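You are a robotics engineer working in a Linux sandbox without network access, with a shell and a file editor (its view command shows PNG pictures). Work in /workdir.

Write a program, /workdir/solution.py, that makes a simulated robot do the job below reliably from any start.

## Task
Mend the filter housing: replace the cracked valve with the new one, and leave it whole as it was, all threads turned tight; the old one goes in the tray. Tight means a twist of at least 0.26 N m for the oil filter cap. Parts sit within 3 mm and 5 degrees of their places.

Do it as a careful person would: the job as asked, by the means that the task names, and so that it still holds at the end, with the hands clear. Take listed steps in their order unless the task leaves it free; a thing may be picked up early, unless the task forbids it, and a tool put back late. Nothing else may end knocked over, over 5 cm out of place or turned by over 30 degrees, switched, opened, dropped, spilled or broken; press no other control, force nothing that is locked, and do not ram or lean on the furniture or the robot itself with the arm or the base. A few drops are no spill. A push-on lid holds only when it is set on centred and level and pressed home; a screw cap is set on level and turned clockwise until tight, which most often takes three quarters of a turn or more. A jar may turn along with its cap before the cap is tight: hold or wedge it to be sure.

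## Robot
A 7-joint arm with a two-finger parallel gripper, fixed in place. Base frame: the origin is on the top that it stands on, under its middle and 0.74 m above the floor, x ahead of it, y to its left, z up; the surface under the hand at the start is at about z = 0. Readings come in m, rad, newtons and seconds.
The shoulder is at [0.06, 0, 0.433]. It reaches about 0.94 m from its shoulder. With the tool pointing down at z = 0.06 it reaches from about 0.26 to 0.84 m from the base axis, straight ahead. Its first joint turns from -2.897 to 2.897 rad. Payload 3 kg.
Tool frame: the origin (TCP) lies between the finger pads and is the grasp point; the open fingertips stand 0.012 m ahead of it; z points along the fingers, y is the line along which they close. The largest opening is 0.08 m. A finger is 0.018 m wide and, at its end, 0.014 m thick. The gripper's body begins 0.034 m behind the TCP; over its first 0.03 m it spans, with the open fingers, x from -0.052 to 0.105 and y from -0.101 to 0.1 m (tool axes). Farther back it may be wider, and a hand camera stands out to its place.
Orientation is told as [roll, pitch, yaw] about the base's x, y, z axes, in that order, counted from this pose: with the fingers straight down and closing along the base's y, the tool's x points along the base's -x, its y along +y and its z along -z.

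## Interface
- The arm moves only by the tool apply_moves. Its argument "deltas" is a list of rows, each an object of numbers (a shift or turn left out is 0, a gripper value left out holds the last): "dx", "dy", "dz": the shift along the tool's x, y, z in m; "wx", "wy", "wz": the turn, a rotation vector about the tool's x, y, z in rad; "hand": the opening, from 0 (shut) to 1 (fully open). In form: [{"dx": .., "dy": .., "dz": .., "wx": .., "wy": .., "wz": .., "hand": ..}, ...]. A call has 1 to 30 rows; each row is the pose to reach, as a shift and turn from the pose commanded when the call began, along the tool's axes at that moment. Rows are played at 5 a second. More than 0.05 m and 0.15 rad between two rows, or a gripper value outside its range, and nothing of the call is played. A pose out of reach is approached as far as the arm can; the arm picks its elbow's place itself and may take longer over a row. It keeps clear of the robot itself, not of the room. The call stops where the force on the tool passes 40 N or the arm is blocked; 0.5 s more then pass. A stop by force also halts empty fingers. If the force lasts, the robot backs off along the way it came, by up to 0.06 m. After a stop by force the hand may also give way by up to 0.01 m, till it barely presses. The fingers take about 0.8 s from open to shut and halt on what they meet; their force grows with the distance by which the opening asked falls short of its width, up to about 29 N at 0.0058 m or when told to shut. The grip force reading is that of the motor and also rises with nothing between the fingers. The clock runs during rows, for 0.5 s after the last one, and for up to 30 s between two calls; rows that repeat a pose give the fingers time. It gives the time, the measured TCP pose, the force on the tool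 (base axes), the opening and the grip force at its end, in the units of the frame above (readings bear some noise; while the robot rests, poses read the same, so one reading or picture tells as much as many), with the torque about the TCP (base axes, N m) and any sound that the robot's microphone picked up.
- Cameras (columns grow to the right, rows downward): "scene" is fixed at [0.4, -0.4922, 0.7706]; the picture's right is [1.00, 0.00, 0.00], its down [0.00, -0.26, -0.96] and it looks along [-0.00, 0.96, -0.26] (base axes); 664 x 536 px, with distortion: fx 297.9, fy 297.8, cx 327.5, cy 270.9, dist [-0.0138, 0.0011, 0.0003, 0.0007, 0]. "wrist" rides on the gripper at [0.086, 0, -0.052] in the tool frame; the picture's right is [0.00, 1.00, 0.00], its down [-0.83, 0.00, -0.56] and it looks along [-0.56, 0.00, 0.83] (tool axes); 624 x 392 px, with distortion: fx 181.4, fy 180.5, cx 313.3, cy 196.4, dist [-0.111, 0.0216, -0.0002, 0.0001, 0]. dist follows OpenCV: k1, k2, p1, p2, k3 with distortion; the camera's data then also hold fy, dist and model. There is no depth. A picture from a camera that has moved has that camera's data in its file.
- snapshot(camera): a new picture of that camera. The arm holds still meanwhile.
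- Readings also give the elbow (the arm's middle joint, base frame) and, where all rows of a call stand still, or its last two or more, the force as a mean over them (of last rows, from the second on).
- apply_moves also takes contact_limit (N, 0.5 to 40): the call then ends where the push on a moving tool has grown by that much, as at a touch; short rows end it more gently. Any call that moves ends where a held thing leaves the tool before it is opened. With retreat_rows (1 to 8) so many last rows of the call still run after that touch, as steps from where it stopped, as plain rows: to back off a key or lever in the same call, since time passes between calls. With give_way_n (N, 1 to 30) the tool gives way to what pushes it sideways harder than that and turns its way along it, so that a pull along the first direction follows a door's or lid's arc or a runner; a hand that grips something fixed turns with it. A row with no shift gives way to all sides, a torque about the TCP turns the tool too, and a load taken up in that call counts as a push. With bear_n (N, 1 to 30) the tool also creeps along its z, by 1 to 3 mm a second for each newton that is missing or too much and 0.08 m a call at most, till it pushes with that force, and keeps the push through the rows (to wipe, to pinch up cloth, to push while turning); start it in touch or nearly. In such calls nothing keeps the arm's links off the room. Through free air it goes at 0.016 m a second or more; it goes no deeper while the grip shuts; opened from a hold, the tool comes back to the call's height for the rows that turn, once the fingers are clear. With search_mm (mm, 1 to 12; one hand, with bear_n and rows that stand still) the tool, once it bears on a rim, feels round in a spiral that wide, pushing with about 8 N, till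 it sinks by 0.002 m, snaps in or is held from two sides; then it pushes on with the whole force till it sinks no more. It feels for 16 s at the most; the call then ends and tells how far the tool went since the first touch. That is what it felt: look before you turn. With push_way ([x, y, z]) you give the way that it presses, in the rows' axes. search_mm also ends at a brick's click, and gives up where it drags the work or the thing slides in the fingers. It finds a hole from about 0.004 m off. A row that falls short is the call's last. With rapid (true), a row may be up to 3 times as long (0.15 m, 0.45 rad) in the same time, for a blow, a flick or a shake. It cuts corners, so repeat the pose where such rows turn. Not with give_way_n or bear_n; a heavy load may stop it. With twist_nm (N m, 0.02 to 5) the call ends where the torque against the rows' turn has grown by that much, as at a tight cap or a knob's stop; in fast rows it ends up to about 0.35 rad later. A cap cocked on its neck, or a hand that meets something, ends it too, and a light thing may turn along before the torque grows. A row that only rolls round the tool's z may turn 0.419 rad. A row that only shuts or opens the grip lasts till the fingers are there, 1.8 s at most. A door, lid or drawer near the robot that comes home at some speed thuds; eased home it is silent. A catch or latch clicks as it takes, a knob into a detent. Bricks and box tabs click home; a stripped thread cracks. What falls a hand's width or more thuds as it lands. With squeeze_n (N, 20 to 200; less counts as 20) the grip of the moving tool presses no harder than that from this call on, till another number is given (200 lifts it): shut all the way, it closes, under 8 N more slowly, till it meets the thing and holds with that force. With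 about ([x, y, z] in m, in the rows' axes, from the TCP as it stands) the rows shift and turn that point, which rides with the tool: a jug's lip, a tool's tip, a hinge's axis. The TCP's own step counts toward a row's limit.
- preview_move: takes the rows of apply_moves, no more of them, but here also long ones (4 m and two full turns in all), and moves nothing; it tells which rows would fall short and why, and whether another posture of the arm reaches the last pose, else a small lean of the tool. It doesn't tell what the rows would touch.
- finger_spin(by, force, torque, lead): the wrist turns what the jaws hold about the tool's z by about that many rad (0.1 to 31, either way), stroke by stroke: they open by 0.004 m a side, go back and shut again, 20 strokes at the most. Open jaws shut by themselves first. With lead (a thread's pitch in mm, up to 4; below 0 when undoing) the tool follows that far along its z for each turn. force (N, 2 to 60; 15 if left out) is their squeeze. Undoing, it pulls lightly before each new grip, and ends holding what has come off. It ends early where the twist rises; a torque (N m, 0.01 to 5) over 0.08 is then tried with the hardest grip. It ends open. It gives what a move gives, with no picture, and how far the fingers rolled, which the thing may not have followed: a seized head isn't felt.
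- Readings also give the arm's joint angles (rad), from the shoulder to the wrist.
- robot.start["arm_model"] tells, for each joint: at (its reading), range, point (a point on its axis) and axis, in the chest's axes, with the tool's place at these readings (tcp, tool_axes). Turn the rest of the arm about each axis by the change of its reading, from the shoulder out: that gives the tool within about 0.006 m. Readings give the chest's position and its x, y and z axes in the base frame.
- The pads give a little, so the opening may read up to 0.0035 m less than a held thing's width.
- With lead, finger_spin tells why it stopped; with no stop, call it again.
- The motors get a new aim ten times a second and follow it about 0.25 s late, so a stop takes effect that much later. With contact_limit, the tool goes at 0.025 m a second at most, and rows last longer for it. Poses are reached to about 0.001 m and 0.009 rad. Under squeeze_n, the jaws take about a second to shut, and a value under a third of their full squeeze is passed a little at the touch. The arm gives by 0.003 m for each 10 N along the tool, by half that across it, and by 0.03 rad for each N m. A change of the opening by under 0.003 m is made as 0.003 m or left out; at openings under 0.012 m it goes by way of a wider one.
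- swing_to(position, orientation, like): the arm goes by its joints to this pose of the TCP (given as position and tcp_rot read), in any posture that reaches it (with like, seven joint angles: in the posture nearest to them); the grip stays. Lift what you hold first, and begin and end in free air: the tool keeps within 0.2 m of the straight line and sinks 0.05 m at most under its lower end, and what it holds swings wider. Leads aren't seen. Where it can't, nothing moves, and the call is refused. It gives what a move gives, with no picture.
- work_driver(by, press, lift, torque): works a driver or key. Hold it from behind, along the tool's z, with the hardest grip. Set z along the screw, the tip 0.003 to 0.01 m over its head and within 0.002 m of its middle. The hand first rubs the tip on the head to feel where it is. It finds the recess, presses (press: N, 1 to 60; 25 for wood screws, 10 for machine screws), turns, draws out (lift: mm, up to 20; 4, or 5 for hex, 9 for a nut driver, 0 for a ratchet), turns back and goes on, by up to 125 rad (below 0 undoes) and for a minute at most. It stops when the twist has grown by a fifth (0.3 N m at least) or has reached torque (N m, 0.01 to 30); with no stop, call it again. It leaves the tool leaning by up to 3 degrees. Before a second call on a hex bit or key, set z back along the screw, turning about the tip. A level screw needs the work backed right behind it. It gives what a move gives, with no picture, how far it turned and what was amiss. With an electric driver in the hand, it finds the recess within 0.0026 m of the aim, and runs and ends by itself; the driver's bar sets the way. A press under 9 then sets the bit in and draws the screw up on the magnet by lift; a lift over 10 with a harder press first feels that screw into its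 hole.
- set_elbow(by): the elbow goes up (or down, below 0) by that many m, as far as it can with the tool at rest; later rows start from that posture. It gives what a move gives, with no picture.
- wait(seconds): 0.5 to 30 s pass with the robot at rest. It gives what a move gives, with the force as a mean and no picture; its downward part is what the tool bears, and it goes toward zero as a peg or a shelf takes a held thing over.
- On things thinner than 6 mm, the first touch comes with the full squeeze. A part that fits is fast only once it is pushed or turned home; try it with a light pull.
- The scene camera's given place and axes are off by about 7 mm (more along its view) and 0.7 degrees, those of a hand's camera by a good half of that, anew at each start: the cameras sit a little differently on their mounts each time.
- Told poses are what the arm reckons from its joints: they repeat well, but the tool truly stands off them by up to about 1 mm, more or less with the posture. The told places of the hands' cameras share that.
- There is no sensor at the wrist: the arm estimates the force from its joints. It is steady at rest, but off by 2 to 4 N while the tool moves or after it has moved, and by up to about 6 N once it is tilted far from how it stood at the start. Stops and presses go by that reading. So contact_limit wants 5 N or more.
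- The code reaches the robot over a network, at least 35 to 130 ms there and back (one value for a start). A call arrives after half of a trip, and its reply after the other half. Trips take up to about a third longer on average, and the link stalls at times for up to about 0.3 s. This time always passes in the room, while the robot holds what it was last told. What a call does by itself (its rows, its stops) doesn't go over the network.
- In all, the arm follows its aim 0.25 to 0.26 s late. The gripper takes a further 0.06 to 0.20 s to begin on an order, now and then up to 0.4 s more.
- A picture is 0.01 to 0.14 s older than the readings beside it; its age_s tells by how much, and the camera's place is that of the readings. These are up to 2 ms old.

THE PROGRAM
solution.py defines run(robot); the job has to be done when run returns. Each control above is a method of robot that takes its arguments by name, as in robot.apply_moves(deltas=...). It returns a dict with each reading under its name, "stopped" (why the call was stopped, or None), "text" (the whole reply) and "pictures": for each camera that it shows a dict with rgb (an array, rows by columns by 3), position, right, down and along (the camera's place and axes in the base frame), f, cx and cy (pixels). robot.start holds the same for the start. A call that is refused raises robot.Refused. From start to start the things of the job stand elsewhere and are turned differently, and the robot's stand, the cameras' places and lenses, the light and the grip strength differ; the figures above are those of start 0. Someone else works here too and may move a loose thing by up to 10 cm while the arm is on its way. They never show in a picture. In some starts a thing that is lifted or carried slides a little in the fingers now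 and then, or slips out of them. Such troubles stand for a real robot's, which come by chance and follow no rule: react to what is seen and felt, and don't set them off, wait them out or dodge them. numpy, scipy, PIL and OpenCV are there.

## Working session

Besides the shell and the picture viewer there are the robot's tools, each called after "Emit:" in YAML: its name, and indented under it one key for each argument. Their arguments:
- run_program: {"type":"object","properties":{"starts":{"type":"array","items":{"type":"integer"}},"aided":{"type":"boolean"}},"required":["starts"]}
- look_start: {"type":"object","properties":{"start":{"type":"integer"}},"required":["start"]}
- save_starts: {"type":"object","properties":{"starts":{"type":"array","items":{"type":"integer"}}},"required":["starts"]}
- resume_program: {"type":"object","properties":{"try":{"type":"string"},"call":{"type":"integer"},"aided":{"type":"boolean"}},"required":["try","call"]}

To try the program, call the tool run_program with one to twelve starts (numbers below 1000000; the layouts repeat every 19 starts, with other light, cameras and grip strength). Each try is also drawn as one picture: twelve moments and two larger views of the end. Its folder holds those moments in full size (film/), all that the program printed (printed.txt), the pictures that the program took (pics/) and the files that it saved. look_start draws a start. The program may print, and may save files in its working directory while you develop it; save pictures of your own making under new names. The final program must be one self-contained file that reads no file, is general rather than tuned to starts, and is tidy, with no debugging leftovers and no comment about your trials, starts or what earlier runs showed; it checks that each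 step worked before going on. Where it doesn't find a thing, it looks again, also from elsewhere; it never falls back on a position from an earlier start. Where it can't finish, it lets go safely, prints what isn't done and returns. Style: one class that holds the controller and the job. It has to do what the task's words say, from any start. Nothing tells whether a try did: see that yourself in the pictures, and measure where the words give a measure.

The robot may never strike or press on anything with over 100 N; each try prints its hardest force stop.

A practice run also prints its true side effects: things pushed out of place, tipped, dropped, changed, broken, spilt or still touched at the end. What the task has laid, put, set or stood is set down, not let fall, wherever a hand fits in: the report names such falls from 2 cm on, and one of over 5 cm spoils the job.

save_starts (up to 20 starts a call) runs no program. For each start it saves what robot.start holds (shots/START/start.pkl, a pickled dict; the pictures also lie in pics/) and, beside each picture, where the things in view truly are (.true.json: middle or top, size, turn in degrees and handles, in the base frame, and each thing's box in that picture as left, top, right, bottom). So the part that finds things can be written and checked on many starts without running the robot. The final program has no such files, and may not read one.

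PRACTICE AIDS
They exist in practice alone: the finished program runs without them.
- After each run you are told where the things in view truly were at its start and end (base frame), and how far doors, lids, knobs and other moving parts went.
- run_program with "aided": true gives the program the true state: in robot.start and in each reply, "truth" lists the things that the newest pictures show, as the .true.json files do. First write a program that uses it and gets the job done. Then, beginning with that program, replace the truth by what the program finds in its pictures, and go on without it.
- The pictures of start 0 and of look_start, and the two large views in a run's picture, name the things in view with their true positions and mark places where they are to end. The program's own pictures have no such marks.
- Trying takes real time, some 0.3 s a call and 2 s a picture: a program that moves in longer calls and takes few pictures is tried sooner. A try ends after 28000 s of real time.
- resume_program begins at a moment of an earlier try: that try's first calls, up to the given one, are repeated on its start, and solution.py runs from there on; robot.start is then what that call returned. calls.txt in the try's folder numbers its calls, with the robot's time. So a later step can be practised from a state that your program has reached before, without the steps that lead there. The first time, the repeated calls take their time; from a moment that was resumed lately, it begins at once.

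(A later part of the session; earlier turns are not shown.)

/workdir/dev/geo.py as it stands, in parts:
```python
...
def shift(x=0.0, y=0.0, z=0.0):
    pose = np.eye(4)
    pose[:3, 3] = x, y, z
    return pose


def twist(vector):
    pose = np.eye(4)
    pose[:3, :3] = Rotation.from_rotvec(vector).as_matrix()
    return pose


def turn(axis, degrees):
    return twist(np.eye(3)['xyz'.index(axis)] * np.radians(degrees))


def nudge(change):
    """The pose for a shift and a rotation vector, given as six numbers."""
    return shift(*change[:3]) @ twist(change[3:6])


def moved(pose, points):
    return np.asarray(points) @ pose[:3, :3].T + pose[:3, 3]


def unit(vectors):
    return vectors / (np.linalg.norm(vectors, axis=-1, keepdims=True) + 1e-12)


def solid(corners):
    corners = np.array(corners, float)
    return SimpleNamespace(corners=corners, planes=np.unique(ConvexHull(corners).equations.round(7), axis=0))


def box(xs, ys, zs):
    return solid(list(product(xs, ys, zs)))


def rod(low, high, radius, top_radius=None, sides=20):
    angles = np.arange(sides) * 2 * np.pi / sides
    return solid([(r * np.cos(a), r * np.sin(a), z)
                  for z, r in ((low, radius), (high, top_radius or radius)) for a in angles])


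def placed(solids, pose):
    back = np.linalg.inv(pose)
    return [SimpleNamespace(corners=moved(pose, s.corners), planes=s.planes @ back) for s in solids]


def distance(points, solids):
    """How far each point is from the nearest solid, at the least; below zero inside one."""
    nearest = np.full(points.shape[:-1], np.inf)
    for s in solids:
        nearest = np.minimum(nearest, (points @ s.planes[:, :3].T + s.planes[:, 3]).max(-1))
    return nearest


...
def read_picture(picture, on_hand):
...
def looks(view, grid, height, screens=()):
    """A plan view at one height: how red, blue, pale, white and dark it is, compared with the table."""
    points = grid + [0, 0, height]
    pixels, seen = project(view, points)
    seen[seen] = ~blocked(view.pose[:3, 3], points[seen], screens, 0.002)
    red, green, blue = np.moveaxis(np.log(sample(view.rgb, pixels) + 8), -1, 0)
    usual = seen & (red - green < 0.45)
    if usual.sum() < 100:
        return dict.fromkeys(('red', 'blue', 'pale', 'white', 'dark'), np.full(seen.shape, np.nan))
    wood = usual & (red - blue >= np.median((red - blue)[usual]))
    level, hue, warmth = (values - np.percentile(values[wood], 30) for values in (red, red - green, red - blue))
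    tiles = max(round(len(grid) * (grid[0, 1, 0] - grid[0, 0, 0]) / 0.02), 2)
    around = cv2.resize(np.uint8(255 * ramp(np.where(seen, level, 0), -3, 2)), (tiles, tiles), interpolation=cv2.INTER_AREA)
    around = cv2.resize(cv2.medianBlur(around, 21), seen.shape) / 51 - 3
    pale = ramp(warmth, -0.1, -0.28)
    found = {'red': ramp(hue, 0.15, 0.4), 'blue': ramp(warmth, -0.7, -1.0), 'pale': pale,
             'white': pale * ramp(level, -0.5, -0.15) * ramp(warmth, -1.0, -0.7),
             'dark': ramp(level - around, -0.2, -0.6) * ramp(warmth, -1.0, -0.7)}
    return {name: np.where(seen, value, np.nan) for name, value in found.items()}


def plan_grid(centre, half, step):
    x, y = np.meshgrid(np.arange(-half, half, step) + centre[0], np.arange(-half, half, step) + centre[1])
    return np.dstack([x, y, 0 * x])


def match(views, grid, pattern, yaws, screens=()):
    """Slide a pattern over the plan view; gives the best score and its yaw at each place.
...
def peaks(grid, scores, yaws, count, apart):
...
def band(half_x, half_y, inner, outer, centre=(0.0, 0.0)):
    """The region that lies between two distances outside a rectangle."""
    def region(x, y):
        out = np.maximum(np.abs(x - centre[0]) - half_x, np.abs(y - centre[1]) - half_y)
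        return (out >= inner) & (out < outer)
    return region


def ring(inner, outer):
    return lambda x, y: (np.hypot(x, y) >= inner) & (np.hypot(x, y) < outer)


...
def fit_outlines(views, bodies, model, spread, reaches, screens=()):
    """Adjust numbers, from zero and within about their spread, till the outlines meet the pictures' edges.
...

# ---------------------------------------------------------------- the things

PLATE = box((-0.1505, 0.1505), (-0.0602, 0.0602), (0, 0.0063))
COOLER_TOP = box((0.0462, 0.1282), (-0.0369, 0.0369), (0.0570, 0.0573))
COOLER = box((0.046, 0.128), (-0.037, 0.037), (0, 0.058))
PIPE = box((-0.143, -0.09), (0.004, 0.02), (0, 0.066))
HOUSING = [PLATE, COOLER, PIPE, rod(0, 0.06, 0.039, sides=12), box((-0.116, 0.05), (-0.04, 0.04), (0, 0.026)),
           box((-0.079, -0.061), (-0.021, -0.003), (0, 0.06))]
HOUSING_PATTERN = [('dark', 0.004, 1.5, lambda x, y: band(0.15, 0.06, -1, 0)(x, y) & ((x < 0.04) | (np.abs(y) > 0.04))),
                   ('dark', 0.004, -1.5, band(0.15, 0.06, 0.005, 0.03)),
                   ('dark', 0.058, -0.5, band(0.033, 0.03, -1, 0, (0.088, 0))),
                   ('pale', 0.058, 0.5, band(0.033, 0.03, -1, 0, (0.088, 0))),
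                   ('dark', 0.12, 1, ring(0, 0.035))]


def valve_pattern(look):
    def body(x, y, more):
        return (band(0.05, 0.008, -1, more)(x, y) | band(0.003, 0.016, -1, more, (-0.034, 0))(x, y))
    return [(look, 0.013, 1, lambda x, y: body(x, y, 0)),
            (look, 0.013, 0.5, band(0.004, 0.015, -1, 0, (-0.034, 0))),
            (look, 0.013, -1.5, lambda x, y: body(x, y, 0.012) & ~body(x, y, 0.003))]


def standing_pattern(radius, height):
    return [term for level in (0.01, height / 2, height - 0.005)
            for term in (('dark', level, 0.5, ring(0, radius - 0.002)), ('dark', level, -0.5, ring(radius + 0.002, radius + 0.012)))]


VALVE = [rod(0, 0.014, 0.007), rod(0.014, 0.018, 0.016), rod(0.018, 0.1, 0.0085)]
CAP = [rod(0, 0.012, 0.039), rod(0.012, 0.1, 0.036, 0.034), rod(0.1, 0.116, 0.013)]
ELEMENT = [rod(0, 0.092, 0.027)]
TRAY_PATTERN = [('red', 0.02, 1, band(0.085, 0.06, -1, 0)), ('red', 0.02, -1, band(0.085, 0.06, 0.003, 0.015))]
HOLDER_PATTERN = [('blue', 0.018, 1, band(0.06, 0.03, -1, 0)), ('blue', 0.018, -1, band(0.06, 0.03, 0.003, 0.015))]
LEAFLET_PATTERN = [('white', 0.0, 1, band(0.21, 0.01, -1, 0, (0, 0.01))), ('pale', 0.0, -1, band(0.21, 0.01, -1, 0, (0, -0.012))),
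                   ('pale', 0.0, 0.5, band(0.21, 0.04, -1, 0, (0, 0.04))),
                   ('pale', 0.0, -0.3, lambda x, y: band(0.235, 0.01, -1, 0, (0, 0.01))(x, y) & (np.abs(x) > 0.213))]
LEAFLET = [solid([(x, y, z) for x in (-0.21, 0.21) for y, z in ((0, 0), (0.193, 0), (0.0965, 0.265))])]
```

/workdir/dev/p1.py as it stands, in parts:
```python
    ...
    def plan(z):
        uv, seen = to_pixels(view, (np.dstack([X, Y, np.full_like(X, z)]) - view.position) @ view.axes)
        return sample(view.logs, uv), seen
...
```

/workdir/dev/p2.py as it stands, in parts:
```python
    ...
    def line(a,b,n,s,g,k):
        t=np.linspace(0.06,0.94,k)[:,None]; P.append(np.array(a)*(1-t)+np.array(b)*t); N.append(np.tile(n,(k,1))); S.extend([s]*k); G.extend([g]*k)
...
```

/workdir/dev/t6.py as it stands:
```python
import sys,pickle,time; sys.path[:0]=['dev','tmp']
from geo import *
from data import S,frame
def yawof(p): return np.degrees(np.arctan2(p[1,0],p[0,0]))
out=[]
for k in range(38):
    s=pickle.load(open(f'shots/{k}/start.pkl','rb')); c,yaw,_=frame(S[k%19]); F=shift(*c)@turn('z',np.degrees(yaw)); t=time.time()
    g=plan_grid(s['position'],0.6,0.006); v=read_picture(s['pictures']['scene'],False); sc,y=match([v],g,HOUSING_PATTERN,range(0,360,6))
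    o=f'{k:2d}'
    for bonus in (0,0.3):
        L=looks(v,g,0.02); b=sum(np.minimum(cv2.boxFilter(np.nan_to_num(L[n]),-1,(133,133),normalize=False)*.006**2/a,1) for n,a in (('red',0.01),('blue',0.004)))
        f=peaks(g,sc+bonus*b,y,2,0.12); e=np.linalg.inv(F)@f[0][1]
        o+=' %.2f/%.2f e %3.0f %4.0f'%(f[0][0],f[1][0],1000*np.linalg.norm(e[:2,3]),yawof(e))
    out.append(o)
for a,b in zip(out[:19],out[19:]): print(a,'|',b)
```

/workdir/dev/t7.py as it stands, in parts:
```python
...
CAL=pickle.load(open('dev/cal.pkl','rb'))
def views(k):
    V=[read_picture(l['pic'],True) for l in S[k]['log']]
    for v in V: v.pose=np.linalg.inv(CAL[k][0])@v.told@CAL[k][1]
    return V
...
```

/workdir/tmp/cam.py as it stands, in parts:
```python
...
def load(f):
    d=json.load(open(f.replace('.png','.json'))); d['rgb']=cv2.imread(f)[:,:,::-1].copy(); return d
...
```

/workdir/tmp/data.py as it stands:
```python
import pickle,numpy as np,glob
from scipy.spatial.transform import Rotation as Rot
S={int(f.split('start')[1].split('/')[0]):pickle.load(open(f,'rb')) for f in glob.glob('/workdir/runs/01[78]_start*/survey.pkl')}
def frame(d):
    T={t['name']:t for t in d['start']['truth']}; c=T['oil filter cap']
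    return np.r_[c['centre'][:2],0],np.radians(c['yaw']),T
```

View /workdir/tmp/s.png

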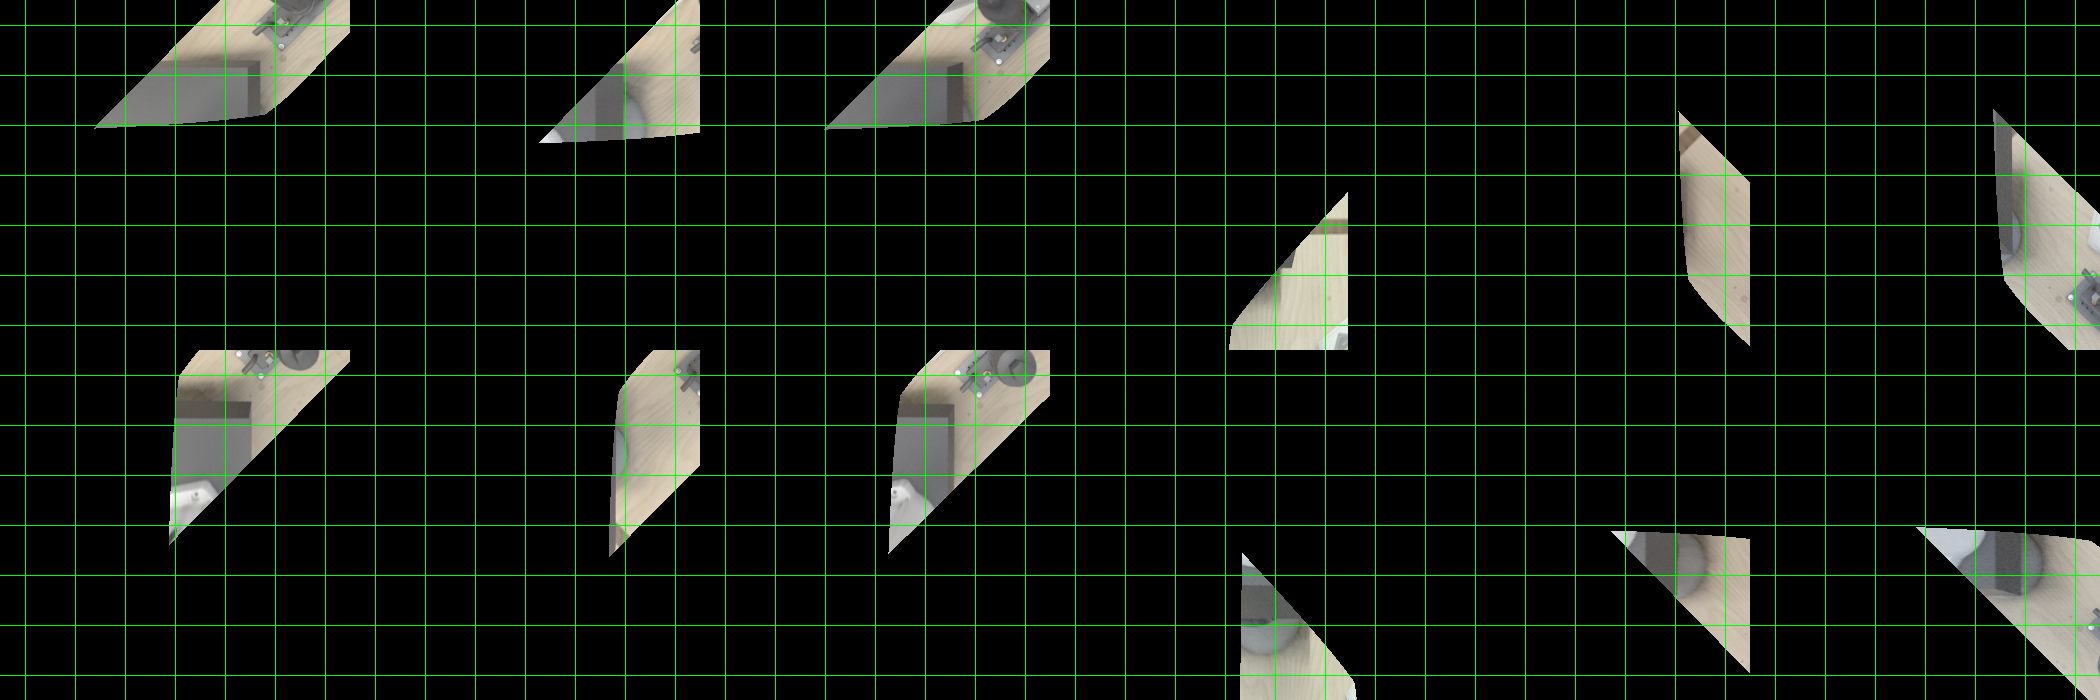

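```bash
cd /workdir; sed -i 's/ramp(warmth, -0.1, -0.28)/ramp(warmth, -0.09, -0.22)/; s/ramp(warmth, -0.7, -1.0)/ramp(warmth, -0.55, -0.8)/; s/ramp(warmth, -1.0, -0.7)/ramp(warmth, -0.8, -0.55)/g; s/ramp(hue, 0.15, 0.4)/ramp(hue, 0.2, 0.45)/' dev/geo.py
cat >> dev/geo.py <<'E'
STAND = [box((-0.25, 0.18), (-0.24, 0.24), (0, 0.1)), box((-0.1, 0.16), (-0.11, 0.11), (0, 0.45))]
E
sed -i 's/range(0,360,6))/range(0,360,6),STAND)/' dev/t6.py; python3 dev/t6.py | awk '{print $1,$2,$4,$5,$6,$8,$9,"|",$11,$12,$14,$15,$16,$18,$19}'
cat > dev/t8.py <<'E'
from t7 import *
def yawof(p): return np.degrees(np.arctan2(p[1,0],p[0,0]))
for k in range(19):
    V=views(k); Fi=np.linalg.inv(CAL[k][0]); T={}
    for l in S[k]['log']: T.update({t['name']:t for t in l['truth']})
    t0=time.time(); o=f'{k:2d}'
    scr=[COOLER,PIPE]+placed(CAP,shift(z=0.048))+placed(STAND,Fi); g=plan_grid((0.12,0.05),0.4,0.005)
    for n,pat,ys,off in (('tray',TRAY_PATTERN,range(-90,90,3),0),('valve holder',HOLDER_PATTERN,range(-90,90,3),0),('leaflet',LEAFLET_PATTERN,range(0,360,2),0.0965)):
        sc,y=match(V,g,pat,ys,scr); f=peaks(g,sc,y,2,0.15); e=np.linalg.inv(Fi@shift(*T[n]['centre'])@turn('z',T[n]['yaw']))@f[0][1]@shift(y=off)
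        o+=' %s %.2f/%.2f (%3.0f %3.0f %2.0f)'%(n[-4:],f[0][0],f[1][0],*(1000*e[:2,3]),yawof(e))
    scr+=placed(LEAFLET,f[0][1])
    g=plan_grid((0.1,0.0),0.35,0.0025); sc,y=match(V,g,valve_pattern('white'),range(0,360,6),scr); f=peaks(g,sc,y,2,0.06); c=moved(Fi,T['new valve']['centre'])
    P0=f[0][1]@shift(z=0.013)@turn('y',94.5)@shift(z=-0.05)
    o+=' valve %.2f/%.2f (%2.0f %2.0f) h%4.0f'%(f[0][0],f[1][0],*(1000*(f[0][1][:2,3]-c[:2])),yawof(f[0][1]))
    for flip in (0,180):
        P0=f[0][1]@shift(z=0.013)@turn('z',flip)@turn('y',94)
        n,q=fit_outlines(V,[(VALVE,(0,0,1))],lambda n,v:(P0@nudge(np.r_[n,0])@shift(z=-0.05),v.pose),np.array([.003,.005,.005,.1,.06]),(5,3,2),scr)
        P=P0@nudge(np.r_[n,0]); o+=' q%.2f'%q
        if not flip: o+=f' {np.round(1000*(P[:3,3]-c),1)} tilt %.1f/%d'%(np.degrees(np.arccos(P[2,2])),T['new valve']['tilt'])
    print(o,round(time.time()-t0))
E
python3 dev/t8.py
```

```text
0 2.04/1.77 25 -3 2.64/2.37 25 -3 | 19 2.42/1.72 20 -3 3.02/2.32 20 -3
1 2.63/1.60 9 -3 3.23/2.07 9 -3 | 20 2.62/2.00 4 -3 3.22/2.00 4 -3
2 2.61/1.97 4 3 3.21/2.17 4 3 | 21 2.45/1.41 10 3 2.92/1.69 10 3
3 2.63/1.64 8 3 3.23/1.98 8 3 | 22 2.51/1.46 7 3 3.11/2.00 7 3
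4 2.61/1.67 42 -3 3.21/2.27 42 -3 | 23 2.64/2.00 4 -3 3.24/2.20 4 -3
5 2.56/1.60 15 -3 3.16/2.20 15 -3 | 24 2.57/1.72 22 -3 3.17/2.32 22 -3
6 2.52/1.73 5 3 3.08/2.30 5 3 | 25 2.51/1.71 7 -3 3.02/2.11 7 -3
7 2.61/1.68 8 -3 3.21/2.20 8 -3 | 26 2.37/1.70 6 3 2.97/2.30 6 3
8 2.61/1.70 4 -3 3.21/2.29 4 -3 | 27 2.40/1.56 21 -3 3.00/2.16 21 -3
9 2.62/1.71 22 3 3.22/2.31 22 3 | 28 2.51/1.82 10 -3 3.11/2.42 10 -3
10 2.63/1.54 10 -3 3.23/2.14 10 -3 | 29 2.32/1.62 9 3 2.92/2.02 9 3
11 2.59/1.72 10 -3 3.19/2.32 10 -3 | 30 2.57/1.78 5 3 3.08/2.19 5 3
12 2.60/1.53 8 -0 3.20/1.74 8 -0 | 31 2.53/1.69 13 -0 3.13/1.99 13 -0
13 2.48/1.62 22 -3 3.08/2.18 22 -3 | 32 2.59/1.61 6 3 3.19/2.21 6 3
14 2.56/1.32 14 -3 3.16/1.92 14 -3 | 33 2.70/1.58 9 -3 3.30/2.18 9 -3
15 2.12/1.31 16 -3 2.72/1.91 16 -3 | 34 2.54/1.55 21 -3 3.14/2.15 21 -3
16 2.50/1.61 21 -3 3.10/2.21 21 -3 | 35 2.60/1.77 7 -3 3.20/2.37 7 -3
17 2.47/1.71 3 -3 3.07/1.82 3 -3 | 36 2.58/1.69 8 -3 3.18/1.76 8 -3
18 2.62/1.62 5 -3 3.22/2.22 5 -3 | 37 2.65/1.84 11 -3 3.23/2.11 11 -3
 0 tray 0.78/0.14 (  1  -0 -3) lder 0.98/0.16 (  1   0  0) flet 1.40/0.86 (  1   6  0) valve 1.20/0.93 ( 5  2) h-150 q0.78 [1.8 0.6 5. ] tilt 88.9/94 q0.57 5
 1 tray 0.77/0.14 (  1  -4 -3) lder 0.92/0.16 (  0   1  0) flet 1.29/0.87 ( -0   5  0) valve 1.08/0.75 ( 3 -1) h -72 q0.85 [0.9 0.1 3.5] tilt 92.8/94 q0.56 6
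 2 tray 0.72/0.14 ( -0  -5 -3) lder 0.88/0.15 (  0   0  0) flet 1.15/0.98 (  2   4  1) valve 0.90/0.73 ( 2  1) h  36 q0.91 [-0.1 -0.6  2.6] tilt 95.1/94 q0.57 6
 3 tray 0.78/0.14 (  0  -0 -3) lder 0.99/0.16 (  0  -0 -0) flet 1.32/0.85 (  4   1  2) valve 1.05/0.83 ( 4  2) h-126 q0.78 [ 0.8 -0.3  2.6] tilt 88.0/90 q0.58 5
 4 tray 0.75/0.14 ( -1  -5 -3) lder 0.95/0.15 ( -1   0 -0) flet 1.30/0.91 ( -5   3 -1) valve 1.06/0.74 ( 4 -1) h -30 q0.83 [ 1.1  0.2 -0.1] tilt 96.1/94 q0.53 6
 5 tray 0.80/0.14 (  1  -0 -3) lder 1.00/0.15 (  0  -0  0) flet 1.24/0.85 ( 12  -2  1) valve 1.12/0.81 ( 1 -3) h  42 q0.69 [ 1.1 -1.4  1.9] tilt 93.6/94 q0.48 5
 6 tray 0.75/0.14 (  0  -0 -3) lder 0.99/0.15 ( -0  -0 -0) flet 1.29/0.95 (  8   3  2) valve 1.00/0.86 ( 5 -1) h-144 q0.87 [ 0.5 -0.7  3.5] tilt 87.4/90 q0.61 7
 7 tray 0.79/0.14 ( -0   1 -3) lder 0.98/0.16 (  0  -0  0) flet 1.36/0.86 (  4   4  1) valve 1.06/0.77 ( 2 -1) h  84 q0.87 [0.1 0.4 3.2] tilt 93.4/94 q0.58 6
 8 tray 0.76/0.14 (  5   0 -3) lder 0.98/0.15 ( -0   0  0) flet 1.16/0.76 (-21   4  1) valve 1.00/0.99 (139 388) h  72 q0.33 [137.2 388.6  -0.2] tilt 93.8/95 q0.37 7
 9 tray 0.76/0.14 (  1  -1 -3) lder 0.98/0.16 (  1  -1 -0) flet 1.27/0.85 (  3   0 -0) valve 1.08/0.71 ( 3 -2) h  96 q0.80 [ 1.9 -1.3  1.7] tilt 95.6/94 q0.57 6
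10 tray 0.79/0.14 ( -0   1 -3) lder 0.98/0.15 ( -0   1  0) flet 1.25/1.06 ( -1   4 -1) valve 1.04/0.83 ( 1  1) h 120 q0.73 [-0.3  0.2  0.7] tilt 96.9/94 q0.49 6
11 tray 0.78/0.14 ( -0   0 -3) lder 0.98/0.16 (  0   1  0) flet 1.33/0.96 (  3   5  2) valve 1.19/1.09 ( 2  3) h 108 q0.75 [1.4 0.9 2.1] tilt 95.3/94 q0.45 6
12 tray 0.80/0.14 (  1  -0 -3) lder 0.99/0.16 (  1  -0  0) flet 1.26/1.12 (  4   4  0) valve 1.01/0.86 ( 2 -2) h-144 q0.90 [0.2 0.2 3.4] tilt 92.4/95 q0.60 8
13 tray 0.77/0.14 (  0   1  3) lder 0.99/0.16 ( -0   1  0) flet 1.26/0.94 ( -1   1  1) valve 1.13/0.65 ( 4  1) h -12 q0.72 [2.2 1.1 0.1] tilt 95.1/94 q0.44 7
14 tray 0.79/0.14 ( -1   1 -3) lder 0.98/0.15 ( -0   1  0) flet 1.34/0.89 (  1   3  0) valve 1.15/0.69 (-0  1) h 138 q0.74 [-0.4  0.6  3.2] tilt 93.7/94 q0.55 8
15 tray 0.78/0.14 ( -0  -6 -3) lder 0.99/0.16 ( -0  -1 -0) flet 1.22/0.89 (  2   3 -0) valve 1.05/0.61 ( 6 -1) h -30 q0.79 [ 2.  -1.   2.3] tilt 97.3/94 q0.57 7
16 tray 0.76/0.14 (  1   1 -3) lder 0.99/0.16 (  1   1 -0) flet 1.22/0.96 ( -2   4  1) valve 1.01/0.93 ( 4 -2) h 150 q0.82 [0.9 0.1 2.6] tilt 87.7/90 q0.62 7
17 tray 0.80/0.14 (  0   1 -3) lder 0.98/0.15 ( -0   0  0) flet 1.27/0.99 ( -2   6  0) valve 1.16/0.77 ( 2  1) h 180 q0.86 [ 0.1 -0.2  3.6] tilt 89.2/94 q0.59 7
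18 tray 0.75/0.14 ( -1   0 -3) lder 0.97/0.15 ( -1   0  0) flet 1.28/1.18 (  3   4  0) valve 1.21/0.72 ( 2  1) h  18 q0.85 [0.3 0.5 1.2] tilt 97.2/94 q0.52 7
```

```bash
cd /workdir
cat runs/010_start2/calls.txt | sed -n '60,92p' | cut -c1-150; sed -n '/^def run/,$p' runs/009_start2/solution.py | head -40
```

```text
60 114.8 s apply_moves
61 117.3 s apply_moves
62 119.7 s apply_moves
63 122.5 s apply_moves
64 123.7 s apply_moves
65 124.9 s apply_moves
66 125.0 s snapshot
67 126.8 s apply_moves
68 127.7 s apply_moves
69 129.7 s apply_moves
70 131.1 s apply_moves
71 132.4 s apply_moves
72 133.8 s apply_moves
73 135.2 s apply_moves
74 136.6 s apply_moves
75 138.3 s apply_moves
76 140.3 s apply_moves
77 142.7 s apply_moves
78 143.7 s apply_moves
79 145.3 s apply_moves
80 145.3 s snapshot
81 148.5 s apply_moves
82 148.6 s snapshot
83 151.8 s apply_moves
84 151.8 s snapshot
85 151.9 s snapshot
86 153.1 s apply_moves
87 153.1 s snapshot
88 153.2 s snapshot
89 155.8 s apply_moves
90 156.6 s apply_moves
91 158.2 s apply_moves
92 158.2 s snapshot
def run(robot):
    b=B(robot,[0.3001,0.3642],D(45))
    b.go([0,0,0.3],D(-60)); b.go([0,0,0.1615],hand=0.5)
    for k in range(9):
        b.go(hand=0,hold=1,tag='shut')
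        b.go(b.p+[0,0,0.0002],D(-50),ang=0.03,hold=1,tag='first')
        b.go(b.p+[0,0,0.0013],D(120),hold=1,tag='turn')
        f0=b.last['contact_force'][2]
        b.up(0.003,hold=2,tag='pull'); f1=b.last['contact_force'][2]
        b.tr('cap')
        if f1-f0>-5: break
        b.up(-0.003,tag='back')
        b.go(hand=0.5,tag='open'); b.go(psi=D(-60),tag='rew')
    b.go([0,0,0.265],step=0.02); b.go(psi=0)
    b.go([0.12,-0.18,0.265]); b.go([0.12,-0.18,0.12],step=0.02); b.up(-0.015,step=0.001,contact_limit=6,tag='set')
    b.go(hand=0.6); b.go([0.12,-0.18,0.2]); b.tr('cap')
    b.go([0,0,0.2],hand=1); b.go([0,0,0.124]); b.go(hand=0,hold=1,squeeze_n=30)
    for k in range(5): b.up(0.018,step=0.006,hold=1,tag='elem')
    b.go([-0.12,-0.17,0.215]); b.go([-0.12,-0.17,0.085],step=0.02); b.up(-0.015,step=0.001,contact_limit=6,tag='set')
    b.go(hand=1); b.up(0.14); b.tr('elem','crack')
    b.go([0,0,0.25],D(-90)); b.tr()
    b.go([0,-0.05,0.25],tau=D(90)); b.tr(); b.tr(cam='scene')
    b.go([0,0,0.16],hand=0.6); b.tr(); b.tr(cam='scene')
    b.go([0,0,0.11],step=0.005,contact_limit=8); b.tr(); b.tr(cam='scene')
```

```bash
cd /workdir; python3 - <<'E'
import pickle,numpy as np
np.set_printoptions(precision=3,suppress=True)
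d=pickle.load(open('shots/0/start.pkl','rb')); M=d['arm_model']; print(M.keys()); P=np.array(M['point']); print(P, M['tcp'], d['chest position']); print(np.linalg.norm(P[3]-P[1]),np.linalg.norm(P[5]-P[3])); print(np.array(M['axis']))
E
cat runs/013_start2/printed.txt | cut -c1-260 | head -40; tail -32 runs/016_start2/printed.txt | cut -c1-200
```

```text
dict_keys(['at', 'range', 'point', 'axis', 'slides', 'tcp', 'tool_axes'])
[[ 0.06   0.     0.   ]
 [ 0.06   0.     0.   ]
 [ 0.021 -0.041  0.311]
 [ 0.075  0.02   0.326]
 [ 0.297  0.265  0.113]
 [ 0.297  0.265  0.113]
 [ 0.356  0.33   0.006]] [0.356, 0.33, -0.0935] [0.0, -0.0001, 0.4329]
0.32663381637546346 0.39280553713001554
[[ 0.     0.     1.   ]
 [-0.722  0.692  0.   ]
 [-0.124 -0.129  0.984]
 [-0.744  0.668 -0.006]
 [ 0.477  0.525 -0.705]
 [-0.74   0.673  0.001]
 [ 0.     0.001 -1.   ]]
over t 168.7 p 3.3 0.5 127.6 F -0.1 -2.3 0.8 T -0.25 0.00 -0.07 gap 0.0178 41.9 q -2.0 -1.0 2.5 2.1 1.6 2.1 0.1 
  down t 170.5 p 3.1 0.6 123.5 F -0.0 -2.3 2.3 T -0.54 -0.14 -0.06 gap 0.0178 41.9 q -2.0 -1.0 2.5 2.1 1.6 2.1 0.1 
  down t 172.0 p 3.3 0.6 123.6 F -2.2 -3.0 13.1 T -0.64 0.00 -0.07 gap 0.0178 41.7 q -2.0 -1.0 2.5 2.1 1.6 2.1 0.1 
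  down t 173.6 p 4.0 0.6 123.5 F -4.7 -3.9 23.6 T -0.72 0.18 -0.05 gap 0.0178 41.8 q -2.0 -1.0 2.5 2.1 1.6 2.1 0.1 
   TRUE cracked valve [ 4. -0. 92.] 45.0 1
  up t 175.0 p 3.3 0.1 127.5 F -0.6 -1.8 1.9 T -0.36 -0.06 -0.01 gap 0.0178 41.7 q -2.0 -1.0 2.5 2.1 1.6 2.1 0.1 
over t 176.0 p 2.3 0.5 127.3 F -0.5 -2.1 1.8 T -0.35 -0.06 -0.07 gap 0.0178 41.0 q -2.0 -1.0 2.5 2.1 1.6 2.1 0.1 
  down t 177.8 p 2.3 0.6 123.4 F -0.7 -2.1 2.4 T -0.56 0.02 0.03 gap 0.0178 41.9 q -2.0 -1.0 2.5 2.1 1.6 2.1 0.1 
  down t 179.3 p 2.5 0.6 122.9 F -3.3 -3.2 13.2 T -0.59 0.18 -0.01 gap 0.0178 42.1 q -2.0 -1.0 2.5 2.1 1.6 2.1 0.1 
  down t 180.9 p 2.9 0.6 123.1 F -5.8 -4.0 23.3 T -0.63 0.35 0.00 gap 0.0178 42.2 q -2.0 -1.0 2.5 2.1 1.6 2.1 0.1 
   TRUE cracked valve [ 3. -0. 92.] 45.0 1
  up t 182.3 p 2.5 0.4 127.5 F -0.3 -1.8 1.0 T -0.27 -0.06 -0.06 gap 0.0178 42.0 q -2.0 -1.0 2.5 2.1 1.6 2.1 0.1 
over t 183.3 p 1.6 1.0 127.4 F -0.3 -1.7 0.4 T -0.23 0.01 0.07 gap 0.0178 42.0 q -2.0 -1.0 2.5 2.1 1.6 2.1 0.1 
  down t 185.1 p 1.1 0.8 123.6 F -0.6 -1.6 0.9 T -0.38 -0.07 -0.04 gap 0.0178 41.8 q -2.0 -1.0 2.5 2.1 1.6 2.1 0.1 
  down t 186.7 p 0.9 0.5 120.4 F -1.3 -1.9 2.0 T -0.31 0.00 0.02 gap 0.0178 41.9 q -2.0 -1.0 2.5 2.1 1.6 2.1 0.1 
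  down t 188.2 p 1.1 0.7 119.1 F -2.0 -2.0 6.3 T -0.39 -0.02 0.03 gap 0.0178 42.2 q -2.0 -1.0 2.5 2.1 1.6 2.1 0.1 
   TRUE cracked valve [ 1. -0. 88.] 45.0 0
  up t 189.7 p 1.3 -0.1 127.6 F -0.2 -1.8 -0.2 T -0.37 -0.13 0.23 gap 0.0178 42.1 q -2.0 -1.0 2.5 2.1 1.6 2.1 0.1 
over t 190.6 p 0.4 2.0 127.4 F -0.5 -2.3 0.1 T -0.38 -0.07 0.16 gap 0.0178 42.1 q -2.0 -1.0 2.5 2.1 1.6 2.1 0.1 
  down t 192.4 p 0.1 2.1 123.3 F -0.4 -1.9 0.4 T -0.32 -0.06 0.13 gap 0.0178 42.4 q -2.0 -1.0 2.5 2.1 1.6 2.1 0.1 
  down t 194.0 p 0.5 1.5 121.9 F -0.6 -3.3 4.8 T -0.49 -0.02 0.10 gap 0.0178 41.5 q -2.0 -1.0 2.5 2.1 1.6 2.1 0.1 
  down t 195.5 p 0.8 1.3 118.7 F -2.1 -3.0 7.0 T -0.57 0.14 0.02 gap 0.0178 41.9 q -2.0 -1.0 2.5 2.1 1.6 2.1 0.1 
   TRUE cracked valve [ 0.  1. 87.] 45.0 1
  up t 197.0 p 0.6 2.7 127.1 F -0.3 -1.6 -1.1 T -0.25 0.03 0.08 gap 0.0178 42.2 q -2.0 -1.0 2.5 2.1 1.6 2.1 0.1 
over t 197.9 p -0.1 1.8 127.1 F -0.4 -1.3 -0.8 T -0.24 0.04 0.18 gap 0.0178 42.2 q -2.0 -1.0 2.5 2.1 1.6 2.1 0.1 
  down t 199.7 p 0.6 1.3 123.1 F -0.0 -1.8 -0.7 T -0.15 0.04 0.20 gap 0.0178 41.5 q -2.0 -1.0 2.5 2.1 1.6 2.1 0.1 
  down t 201.3 p 0.6 1.7 120.4 F -0.7 -2.0 1.2 T -0.27 0.16 0.15 gap 0.0178 41.8 q -2.0 -1.0 2.5 2.1 1.6 2.1 0.1 
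  down t 202.8 p 0.6 1.5 119.0 F -1.6 -2.2 5.8 T -0.38 0.17 -0.07 gap 0.0178 42.3 q -2.0 -1.0 2.5 2.1 1.6 2.1 0.1 
   TRUE cracked valve [ 0.  1. 88.] 45.0 1
  up t 204.3 p 0.4 1.2 127.1 F 0.1 -1.6 0.4 T -0.33 -0.01 0.12 gap 0.0178 42.2 q -2.0 -1.0 2.5 2.1 1.6 2.1 0.1 
over t 205.3 p -0.1 0.2 126.9 F 0.1 -1.1 0.5 T -0.34 -0.07 0.16 gap 0.0178 42.2 q -2.0 -1.0 2.5 2.1 1.6 2.1 0.1 
  down t 207.0 p -0.1 0.2 123.5 F -0.6 -1.1 1.4 T -0.44 -0.11 0.25 gap 0.0178 41.8 q -2.0 -1.0 2.5 2.1 1.6 2.1 0.1 
  down t 208.6 p 0.2 1.1 120.4 F -1.2 0.1 2.6 T -0.25 -0.07 0.14 gap 0.0178 41.7 q -2.0 -1.0 2.5 2.1 1.6 2.1 0.1 
  down t 210.2 p 0.4 1.3 119.1 F -2.0 -1.4 6.0 T -0.43 -0.19 0.06 gap 0.0178 41.6 q -2.0 -1.0 2.6 2.1 1.6 2.1 0.1 
   TRUE cracked valve [ 1. -0. 88.] 45.0 0
  up t 211.6 p -0.1 0.5 127.1 F -2.1 -2.1 -0.1 T -0.20 -0.03 -0.08 gap 0.0178 41.8 q -2.0 -1.0 2.5 2.1 1.6 2.1 0.1 
over t 212.6 p 3.5 0.4 125.2 F -2.3 -2.2 0.2 T -0.29 0.02 -0.17 gap 0.0178 41.3 q -2.0 -1.0 2.5 2.1 1.6 2.1 0.1 
search t 219.8 p 0.6 3.0 112.7 F -1.1 -2.0 7.3 T -0.30 -0.06 -0.15 gap 0.0178 42.3 q -2.0 -1.1 2.6 2.1 1.6 2.1 0.1 stopped in row 5: it sank and bears again, or is held from two sides; 
    >> ['the tool went since the first touch: [-0.004, -0.0001, -0.0106]']
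   TRUE cracked valve [ 1.  1. 82.] 45.0 2
turn t 427.5 p -1.1 -0.3 160.3 F -7.8 0.4 2.5 T 0.09 0.15 0.03 gap 0.0235 42.4 q -0.9 -0.6 2.1 2.5 1.1 0.6 -0.4 
turn t 429.4 p -0.4 0.6 160.2 F -1.1 -1.5 -1.1 T 0.08 0.16 -0.37 gap 0.0235 41.9 q -0.9 -0.7 2.0 2.5 1.2 0.7 0.2 stopped in row 7: the torque grew by the amount asked; the commanded p
   TRUE oil filter cap [ -0.  -0. 106.] 56.0 0
psi -48.380450991271864
more t 430.8 p -0.4 0.5 160.2 F -0.8 -1.5 -1.2 T 0.01 0.11 0.41 gap 0.0235 41.5 q -0.9 -0.7 2.0 2.5 1.2 0.7 0.2 
   rot -3.8 56.0
more t 432.3 p -0.4 0.5 160.2 F -0.5 -1.4 -1.0 T 0.24 -0.04 0.44 gap 0.0235 41.9 q -0.9 -0.7 2.0 2.5 1.2 0.7 0.3 
   rot -5.8 54.0
more t 433.7 p -0.3 0.6 160.2 F -0.2 -1.5 -0.6 T 0.30 0.16 0.39 gap 0.0235 42.0 q -0.9 -0.7 2.0 2.5 1.2 0.7 0.3 
   rot -7.7 52.0
more t 435.2 p -0.3 0.6 160.2 F -0.7 -1.4 -0.5 T 0.12 0.18 0.43 gap 0.0235 41.9 q -0.9 -0.7 2.0 2.5 1.2 0.7 0.3 
   rot -10.1 50.0
more t 436.6 p -0.3 0.6 160.1 F -1.0 -1.9 0.0 T 0.18 0.06 0.42 gap 0.0235 42.4 q -0.9 -0.7 2.0 2.5 1.2 0.7 0.4 
   rot -11.8 48.0
more t 438.0 p -0.2 0.6 160.1 F -1.2 -2.7 -0.1 T 0.40 -0.05 0.41 gap 0.0235 42.6 q -0.9 -0.7 2.0 2.5 1.2 0.7 0.4 
   rot -13.7 46.0
more t 439.5 p -0.3 0.7 160.1 F -1.5 -3.4 -0.2 T 0.36 -0.06 0.65 gap 0.0235 42.4 q -0.9 -0.7 2.0 2.5 1.2 0.7 0.4 
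   rot -15.2 45.0
more t 440.9 p -0.4 0.9 160.1 F -1.4 -3.1 0.1 T 0.24 0.06 1.09 gap 0.0237 41.8 q -0.8 -0.8 2.0 2.5 1.2 0.7 0.4 
   rot -16.6 45.0
more t 442.4 p -0.4 1.1 160.1 F 0.4 -0.2 -0.2 T 0.13 0.12 1.10 gap 0.0241 42.0 q -0.8 -0.8 2.0 2.5 1.2 0.7 0.5 
   rot -18.4 45.0
more t 443.8 p -0.4 1.4 159.9 F 0.7 0.8 -1.0 T 0.40 0.17 0.81 gap 0.0246 42.3 q -0.8 -0.8 2.0 2.5 1.2 0.7 0.5 
   rot -20.9 45.0
more t 445.2 p -0.4 1.6 159.9 F 1.0 0.8 -1.6 T 0.31 0.04 0.85 gap 0.025 41.8 q -0.8 -0.8 2.0 2.5 1.2 0.7 0.6 
   rot -22.8 45.0
more t 446.7 p -0.3 1.4 159.9 F 0.4 1.0 -0.7 T 0.13 0.06 0.84 gap 0.0254 42.1 q -0.8 -0.8 2.0 2.5 1.2 0.7 0.6 
   rot -24.9 45.0
more t 448.1 p -0.2 1.3 159.9 F 1.5 1.2 -0.2 T 0.25 -0.00 0.88 gap 0.0256 41.5 q -0.8 -0.8 2.0 2.5 1.3 0.7 0.6 
   rot -26.8 45.0
more t 449.6 p -0.1 1.1 159.9 F 1.2 2.2 -0.5 T 0.08 -0.06 0.82 gap 0.026 42.0 q -0.8 -0.8 2.0 2.5 1.3 0.7 0.7 
   rot -29.3 45.0
```

```bash
cd /workdir; python3 - <<'E'
s=open('dev/geo.py').read()
s=s[:s.index('# ---------------------------------------------------------------- the things')]
s+='''# ---------------------------------------------------------------- the things

PLATE = box((-0.1505, 0.1505), (-0.0602, 0.0602), (0, 0.0063))
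COOLER_TOP = box((0.0462, 0.1282), (-0.0369, 0.0369), (0.0570, 0.0573))
COOLER = box((0.046, 0.128), (-0.037, 0.037), (0, 0.061))
PIPE = box((-0.143, -0.09), (0.004, 0.02), (0, 0.066))
COLLAR = rod(0, 0.06, 0.039, sides=12)
HOUSING = [PLATE, COOLER, PIPE, COLLAR, box((-0.116, 0.05), (-0.04, 0.04), (0, 0.026)),
           box((-0.079, -0.061), (-0.021, -0.003), (0, 0.06))]
VALVE = [rod(0, 0.014, 0.007), rod(0.014, 0.018, 0.016), rod(0.018, 0.1, 0.0085)]
ELEMENT = [rod(0, 0.092, 0.027)]
CAP = [rod(0, 0.012, 0.039), rod(0.012, 0.1, 0.036, 0.034), rod(0.1, 0.116, 0.013)]
HOLDER = [box((-0.061, 0.061), (-0.031, 0.031), (0, 0.02))]
TRAY = [box(xs, ys, (0, height)) for xs, ys, height in (
    ((-0.086, 0.086), (-0.061, 0.061), 0.004),
    ((-0.086, -0.08), (-0.061, 0.061), 0.028), ((0.08, 0.086), (-0.061, 0.061), 0.028),
    ((-0.086, 0.086), (-0.061, -0.055), 0.028), ((-0.086, 0.086), (0.055, 0.061), 0.028))]
LEAFLET = [solid([(x, y, z) for x in (-0.225, 0.225) for y, z in ((-0.012, 0), (0.2, 0), (0.085, 0.272), (0.105, 0.272))])]
STAND = [box((-0.25, 0.15), (-0.22, 0.22), (0, 0.1)), box((-0.1, 0.15), (-0.11, 0.11), (0, 0.45))]

HOUSING_PATTERN = [('dark', 0.004, 1.5, lambda x, y: band(0.15, 0.06, -1, 0)(x, y) & ((x < 0.04) | (np.abs(y) > 0.04))),
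                   ('dark', 0.004, -1.5, band(0.15, 0.06, 0.005, 0.03)),
                   ('dark', 0.058, -0.5, band(0.033, 0.03, -1, 0, (0.088, 0))),
                   ('pale', 0.058, 0.5, band(0.033, 0.03, -1, 0, (0.088, 0))),
                   ('dark', 0.12, 1, ring(0, 0.035))]
TRAY_PATTERN = [('red', 0.026, 1, band(0.085, 0.06, -1, 0)), ('red', 0.026, -1, band(0.085, 0.06, 0.001, 0.012))]
HOLDER_PATTERN = [('blue', 0.018, 1, band(0.06, 0.03, -1, 0)), ('blue', 0.018, -1, band(0.06, 0.03, 0.001, 0.012))]
LEAFLET_PATTERN = [('white', 0.0, 1, band(0.21, 0.01, -1, 0, (0, 0.01))),
                   ('pale', 0.0, -1, band(0.21, 0.01, -1, 0, (0, -0.012))),
                   ('pale', 0.0, 0.5, band(0.21, 0.04, -1, 0, (0, 0.04))),
                   ('pale', 0.0, -0.3, lambda x, y: band(0.235, 0.01, -1, 0, (0, 0.01))(x, y) & (np.abs(x) > 0.213))]


def valve_pattern(look):
    def body(x, y, more):
        return band(0.05, 0.008, -1, more)(x, y) | band(0.003, 0.016, -1, more, (-0.034, 0))(x, y)
    return [(look, 0.013, 1, lambda x, y: body(x, y, 0)),
            (look, 0.013, 0.5, band(0.004, 0.015, -1, 0, (-0.034, 0))),
            (look, 0.013, -1.5, lambda x, y: body(x, y, 0.012) & ~body(x, y, 0.003))]


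def standing_pattern(radius, height):
    return [term for level in (0.01, height / 2, height - 0.005) for term in (
        ('dark', level, 0.5, ring(0, radius - 0.002)), ('dark', level, -0.5, ring(radius + 0.002, radius + 0.012)))]


# ---------------------------------------------------------------- the hand

DOWN = turn('y', 180)


def hand_at(x, y, z, yaw):
    return shift(x, y, z) @ turn('z', yaw) @ DOWN


def grasp_at(along, around=0.0, tilt=0.0, back=0.0, spin=0.0):
    """The hand's pose in a part's frame; with no tilt it comes down the part's axis."""
    return shift(z=along) @ turn('z', around) @ turn('y', tilt) @ DOWN @ turn('z', spin) @ shift(z=-back)


def lattice(xs, ys, zs, step):
    return np.array(list(product(*[np.linspace(a, b, int(np.ceil(abs(b - a) / step)) + 1) for a, b in (xs, ys, zs)])))


def finger_points(opening):
    points = lattice((-0.009, 0.009), (0, 0.014), (-0.03, 0.012), 0.007)
    points[:, 1] = opening / 2 + points[:, 1] * np.interp(points[:, 2], (-0.03, -0.005, 0.012), (1.9, 1.2, 1))
    return np.r_[points, points * [1, -1, 1]]


PALM = np.vstack([lattice((-half, half), (-0.102, 0.102), (-back, -back), 0.012)
                  for half, back in ((0.021, 0.034), (0.026, 0.05), (0.03, 0.075), (0.033, 0.1))]
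                 + [lattice((-0.053, -0.053), (-0.04, 0.04), (-0.1, -0.053), 0.015),
                    lattice((0.06, 0.107), (-0.028, 0.028), (-0.085, -0.034), 0.019),
                    lattice((-0.09, 0.09), (-0.03, 0.03), (-0.16, -0.11), 0.06)])
'''
open('dev/geo.py','w').write(s)
E
cat > dev/job.py <<'E'


# ---------------------------------------------------------------- the job

class Trouble(Exception):
    """A step didn't go as it should."""


class FilterMender:
    PITCH = 0.003
    HEX_GRIP = 0.1135

    def __init__(self, robot):
        self.robot = robot
        self.frame = np.eye(4)
        self.mount = np.eye(4)
        self.held = self.grasp = None
        self.heard = ''
        self.reply = robot.start
        joints = np.array(robot.start['arm_model']['point']) + robot.start['chest position']
        self.shoulder = joints[1]
        self.arm_length = np.linalg.norm(joints[3] - joints[1]) + np.linalg.norm(joints[5] - joints[3])
        self.roll_range = np.degrees(robot.start['arm_model']['range'][6])

        def thing(name, solids, **more):
            return SimpleNamespace(name=name, solids=solids, pose=None, **more)

        self.tray = thing('tray', TRAY, pattern=TRAY_PATTERN)
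        self.holder = thing('holder', HOLDER, pattern=HOLDER_PATTERN)
        self.leaflet = thing('leaflet', LEAFLET, pattern=LEAFLET_PATTERN)
        self.cap = thing('cap', CAP, seat=shift(z=0.048), length=0.116, width=0.024, squeeze=200,
                         tone=(-1, 0, 0), pattern=standing_pattern(0.036, 0.1))
        self.element = thing('element', ELEMENT, seat=shift(z=0.046), length=0.092, width=0.054, squeeze=30,
                             tone=(-1, 0, 0), pattern=standing_pattern(0.027, 0.092))
        self.old = thing('old valve', VALVE, seat=shift(z=0.028), length=0.1, width=0.018, squeeze=200,
                         tone=(-1, 0, 0), pattern=valve_pattern('dark'))
        self.new = thing('new valve', VALVE, seat=shift(z=0.028), length=0.1, width=0.018, squeeze=200,
                         tone=(0, 0, 1), pattern=valve_pattern('white'))
        self.things = [self.tray, self.holder, self.leaflet, self.cap, self.element, self.old, self.new]

    # ------------------------------------------------------------ readings

    @property
    def tool(self):
        pose = shift(*self.reply['position'])
        pose[:3, :3] = Rotation.from_euler('xyz', self.reply['tcp_rot']).as_matrix()
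        return np.linalg.inv(self.frame) @ pose @ DOWN

    @property
    def gap(self):
        return self.reply['finger_gap']

    @property
    def lift_force(self):
        return self.reply.get('mean force', self.reply['contact_force'])[2]

    @property
    def load(self):
        """Where the held part is."""
        return self.tool @ np.linalg.inv(self.grasp)

    # ------------------------------------------------------------ moves

    def play(self, poses, hand=None, **options):
        """Send the tool through poses; tells whether it was stopped on the way."""
        base = self.tool
        for first in range(0, len(poses), 23):
            rows = []
            for pose in poses[first:first + 23]:
                step = np.linalg.inv(base) @ pose
                numbers = np.r_[step[:3, 3], Rotation.from_matrix(step[:3, :3]).as_rotvec()]
                rows.append(dict(zip(('dx', 'dy', 'dz', 'wx', 'wy', 'wz'), numbers.tolist())))
                if hand is not None:
                    rows[-1]['hand'] = hand
            base = pose
            self.reply = self.robot.apply_moves(deltas=rows, **options)
            self.heard += ' '.join(line for line in self.reply['text'].split('\n') if line.startswith('heard'))
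            if self.held and self.gap < self.held_gap - max(0.004 * (self.held_gap > 0.008), 0.0025):
                part, self.held = self.held, None
                part.pose = None
                raise Trouble(f'the {part.name} slipped out of the fingers')
            if self.reply['stopped']:
                return True
        return False

    def easy_yaw(self, pose):
        """The hand's yaw at which the wrist is in the middle of its range."""
        out = pose[:3, 3] - moved(np.linalg.inv(self.frame), self.shoulder)
        return np.degrees(np.arctan2(out[1], out[0])) - self.roll_range.mean()

    def attitude(self, pose):
        """A tool pose's yaw, counted the way that the wrist can turn, and its lean."""
        *_, sine, cosine = Rotation.from_matrix((pose @ DOWN)[:3, :3]).as_quat()
        middle = self.easy_yaw(pose)
        yaw = middle + (np.degrees(2 * np.arctan2(sine, cosine)) - middle + 180) % 360 - 180
        return yaw, Rotation.from_matrix((turn('z', -yaw) @ pose @ DOWN)[:3, :3]).as_rotvec()

    def path(self, start, goal, step, angle=0.13):
        (yaw, lean), (goal_yaw, goal_lean) = self.attitude(start), self.attitude(goal)
        way = goal[:3, 3] - start[:3, 3]
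        swing = np.radians(abs(goal_yaw - yaw)) + np.linalg.norm(goal_lean - lean)
        count = int(np.ceil(max(np.linalg.norm(way) / step, swing / angle, 1)))
        return [shift(*start[:3, 3] + share * way) @ turn('z', yaw + share * (goal_yaw - yaw))
                @ twist(lean + share * (goal_lean - lean)) @ DOWN for share in np.arange(1, count + 1) / count]

    def move(self, goal, step=0.035, hand=None):
        """A straight move through free air."""
        if self.play(self.path(self.tool, goal, step) + [goal], hand):
            raise Trouble('the arm was stopped: ' + self.reply['stopped'])
        if np.linalg.norm(self.tool[:3, 3] - goal[:3, 3]) > 0.012:
            raise Trouble('a pose was out of reach')

    def rise(self, by, step=0.02):
        self.move(shift(z=by) @ self.tool, step)

    def travel(self, goal, opening=None):
        """Go up as far as is needed to clear everything, across, and down to the goal."""
        start, solids = self.tool, self.obstacles(self.held)
        load = self.held and moved(np.linalg.inv(self.grasp), np.vstack([s.corners for s in self.held.solids]))
        for height in np.arange(max(start[2, 3], goal[2, 3]), 0.42, 0.015):
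            up, over = (shift(z=height - pose[2, 3]) @ pose for pose in (start, goal))
            if all(self.clearance(pose, max(self.gap, opening or 0), solids, load, floor=0.008) > 0.012
                   for pose in [up] + self.path(up, over, 0.03, 0.2)):
                break
        if height > start[2, 3] + 0.002:
            self.move(up, 0.025)
        self.move(over, 0.03, None if opening is None else opening / 0.08)
        if height > goal[2, 3] + 0.002:
            self.move(goal, 0.025)

    def feel(self, goal, step=0.001, limit=6):
        """Go to the goal gently; tells whether something was touched on the way."""
        return self.play(self.path(self.tool, goal, step), contact_limit=limit)

    def press(self, force, search=None):
        """Push straight down, feeling round for the opening if a search radius (mm) is given."""
        options = {'search_mm': search} if search else {}
        self.play([self.tool] * 8, bear_n=force, push_way=(-self.tool[2, :3]).tolist(), **options)

    def set_fingers(self, opening, **options):
        self.play([self.tool], opening / 0.08, **options)
        for _ in range(4):
            before = self.gap
            self.play([self.tool], opening / 0.08, **options)
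            if abs(self.gap - before) < 0.0004:
                return

    def shut_on(self, part, grasp, width=None):
        """Shut the fingers; tells whether they hold something as wide as the part."""
        self.set_fingers(0, squeeze_n=part.squeeze)
        if abs(self.gap - (width or part.width)) > 0.0025:
            return False
        self.held, self.grasp, self.held_gap = part, grasp, self.gap
        return True

    def let_go(self, opening):
        if self.held:
            self.held.pose, self.held = self.load, None
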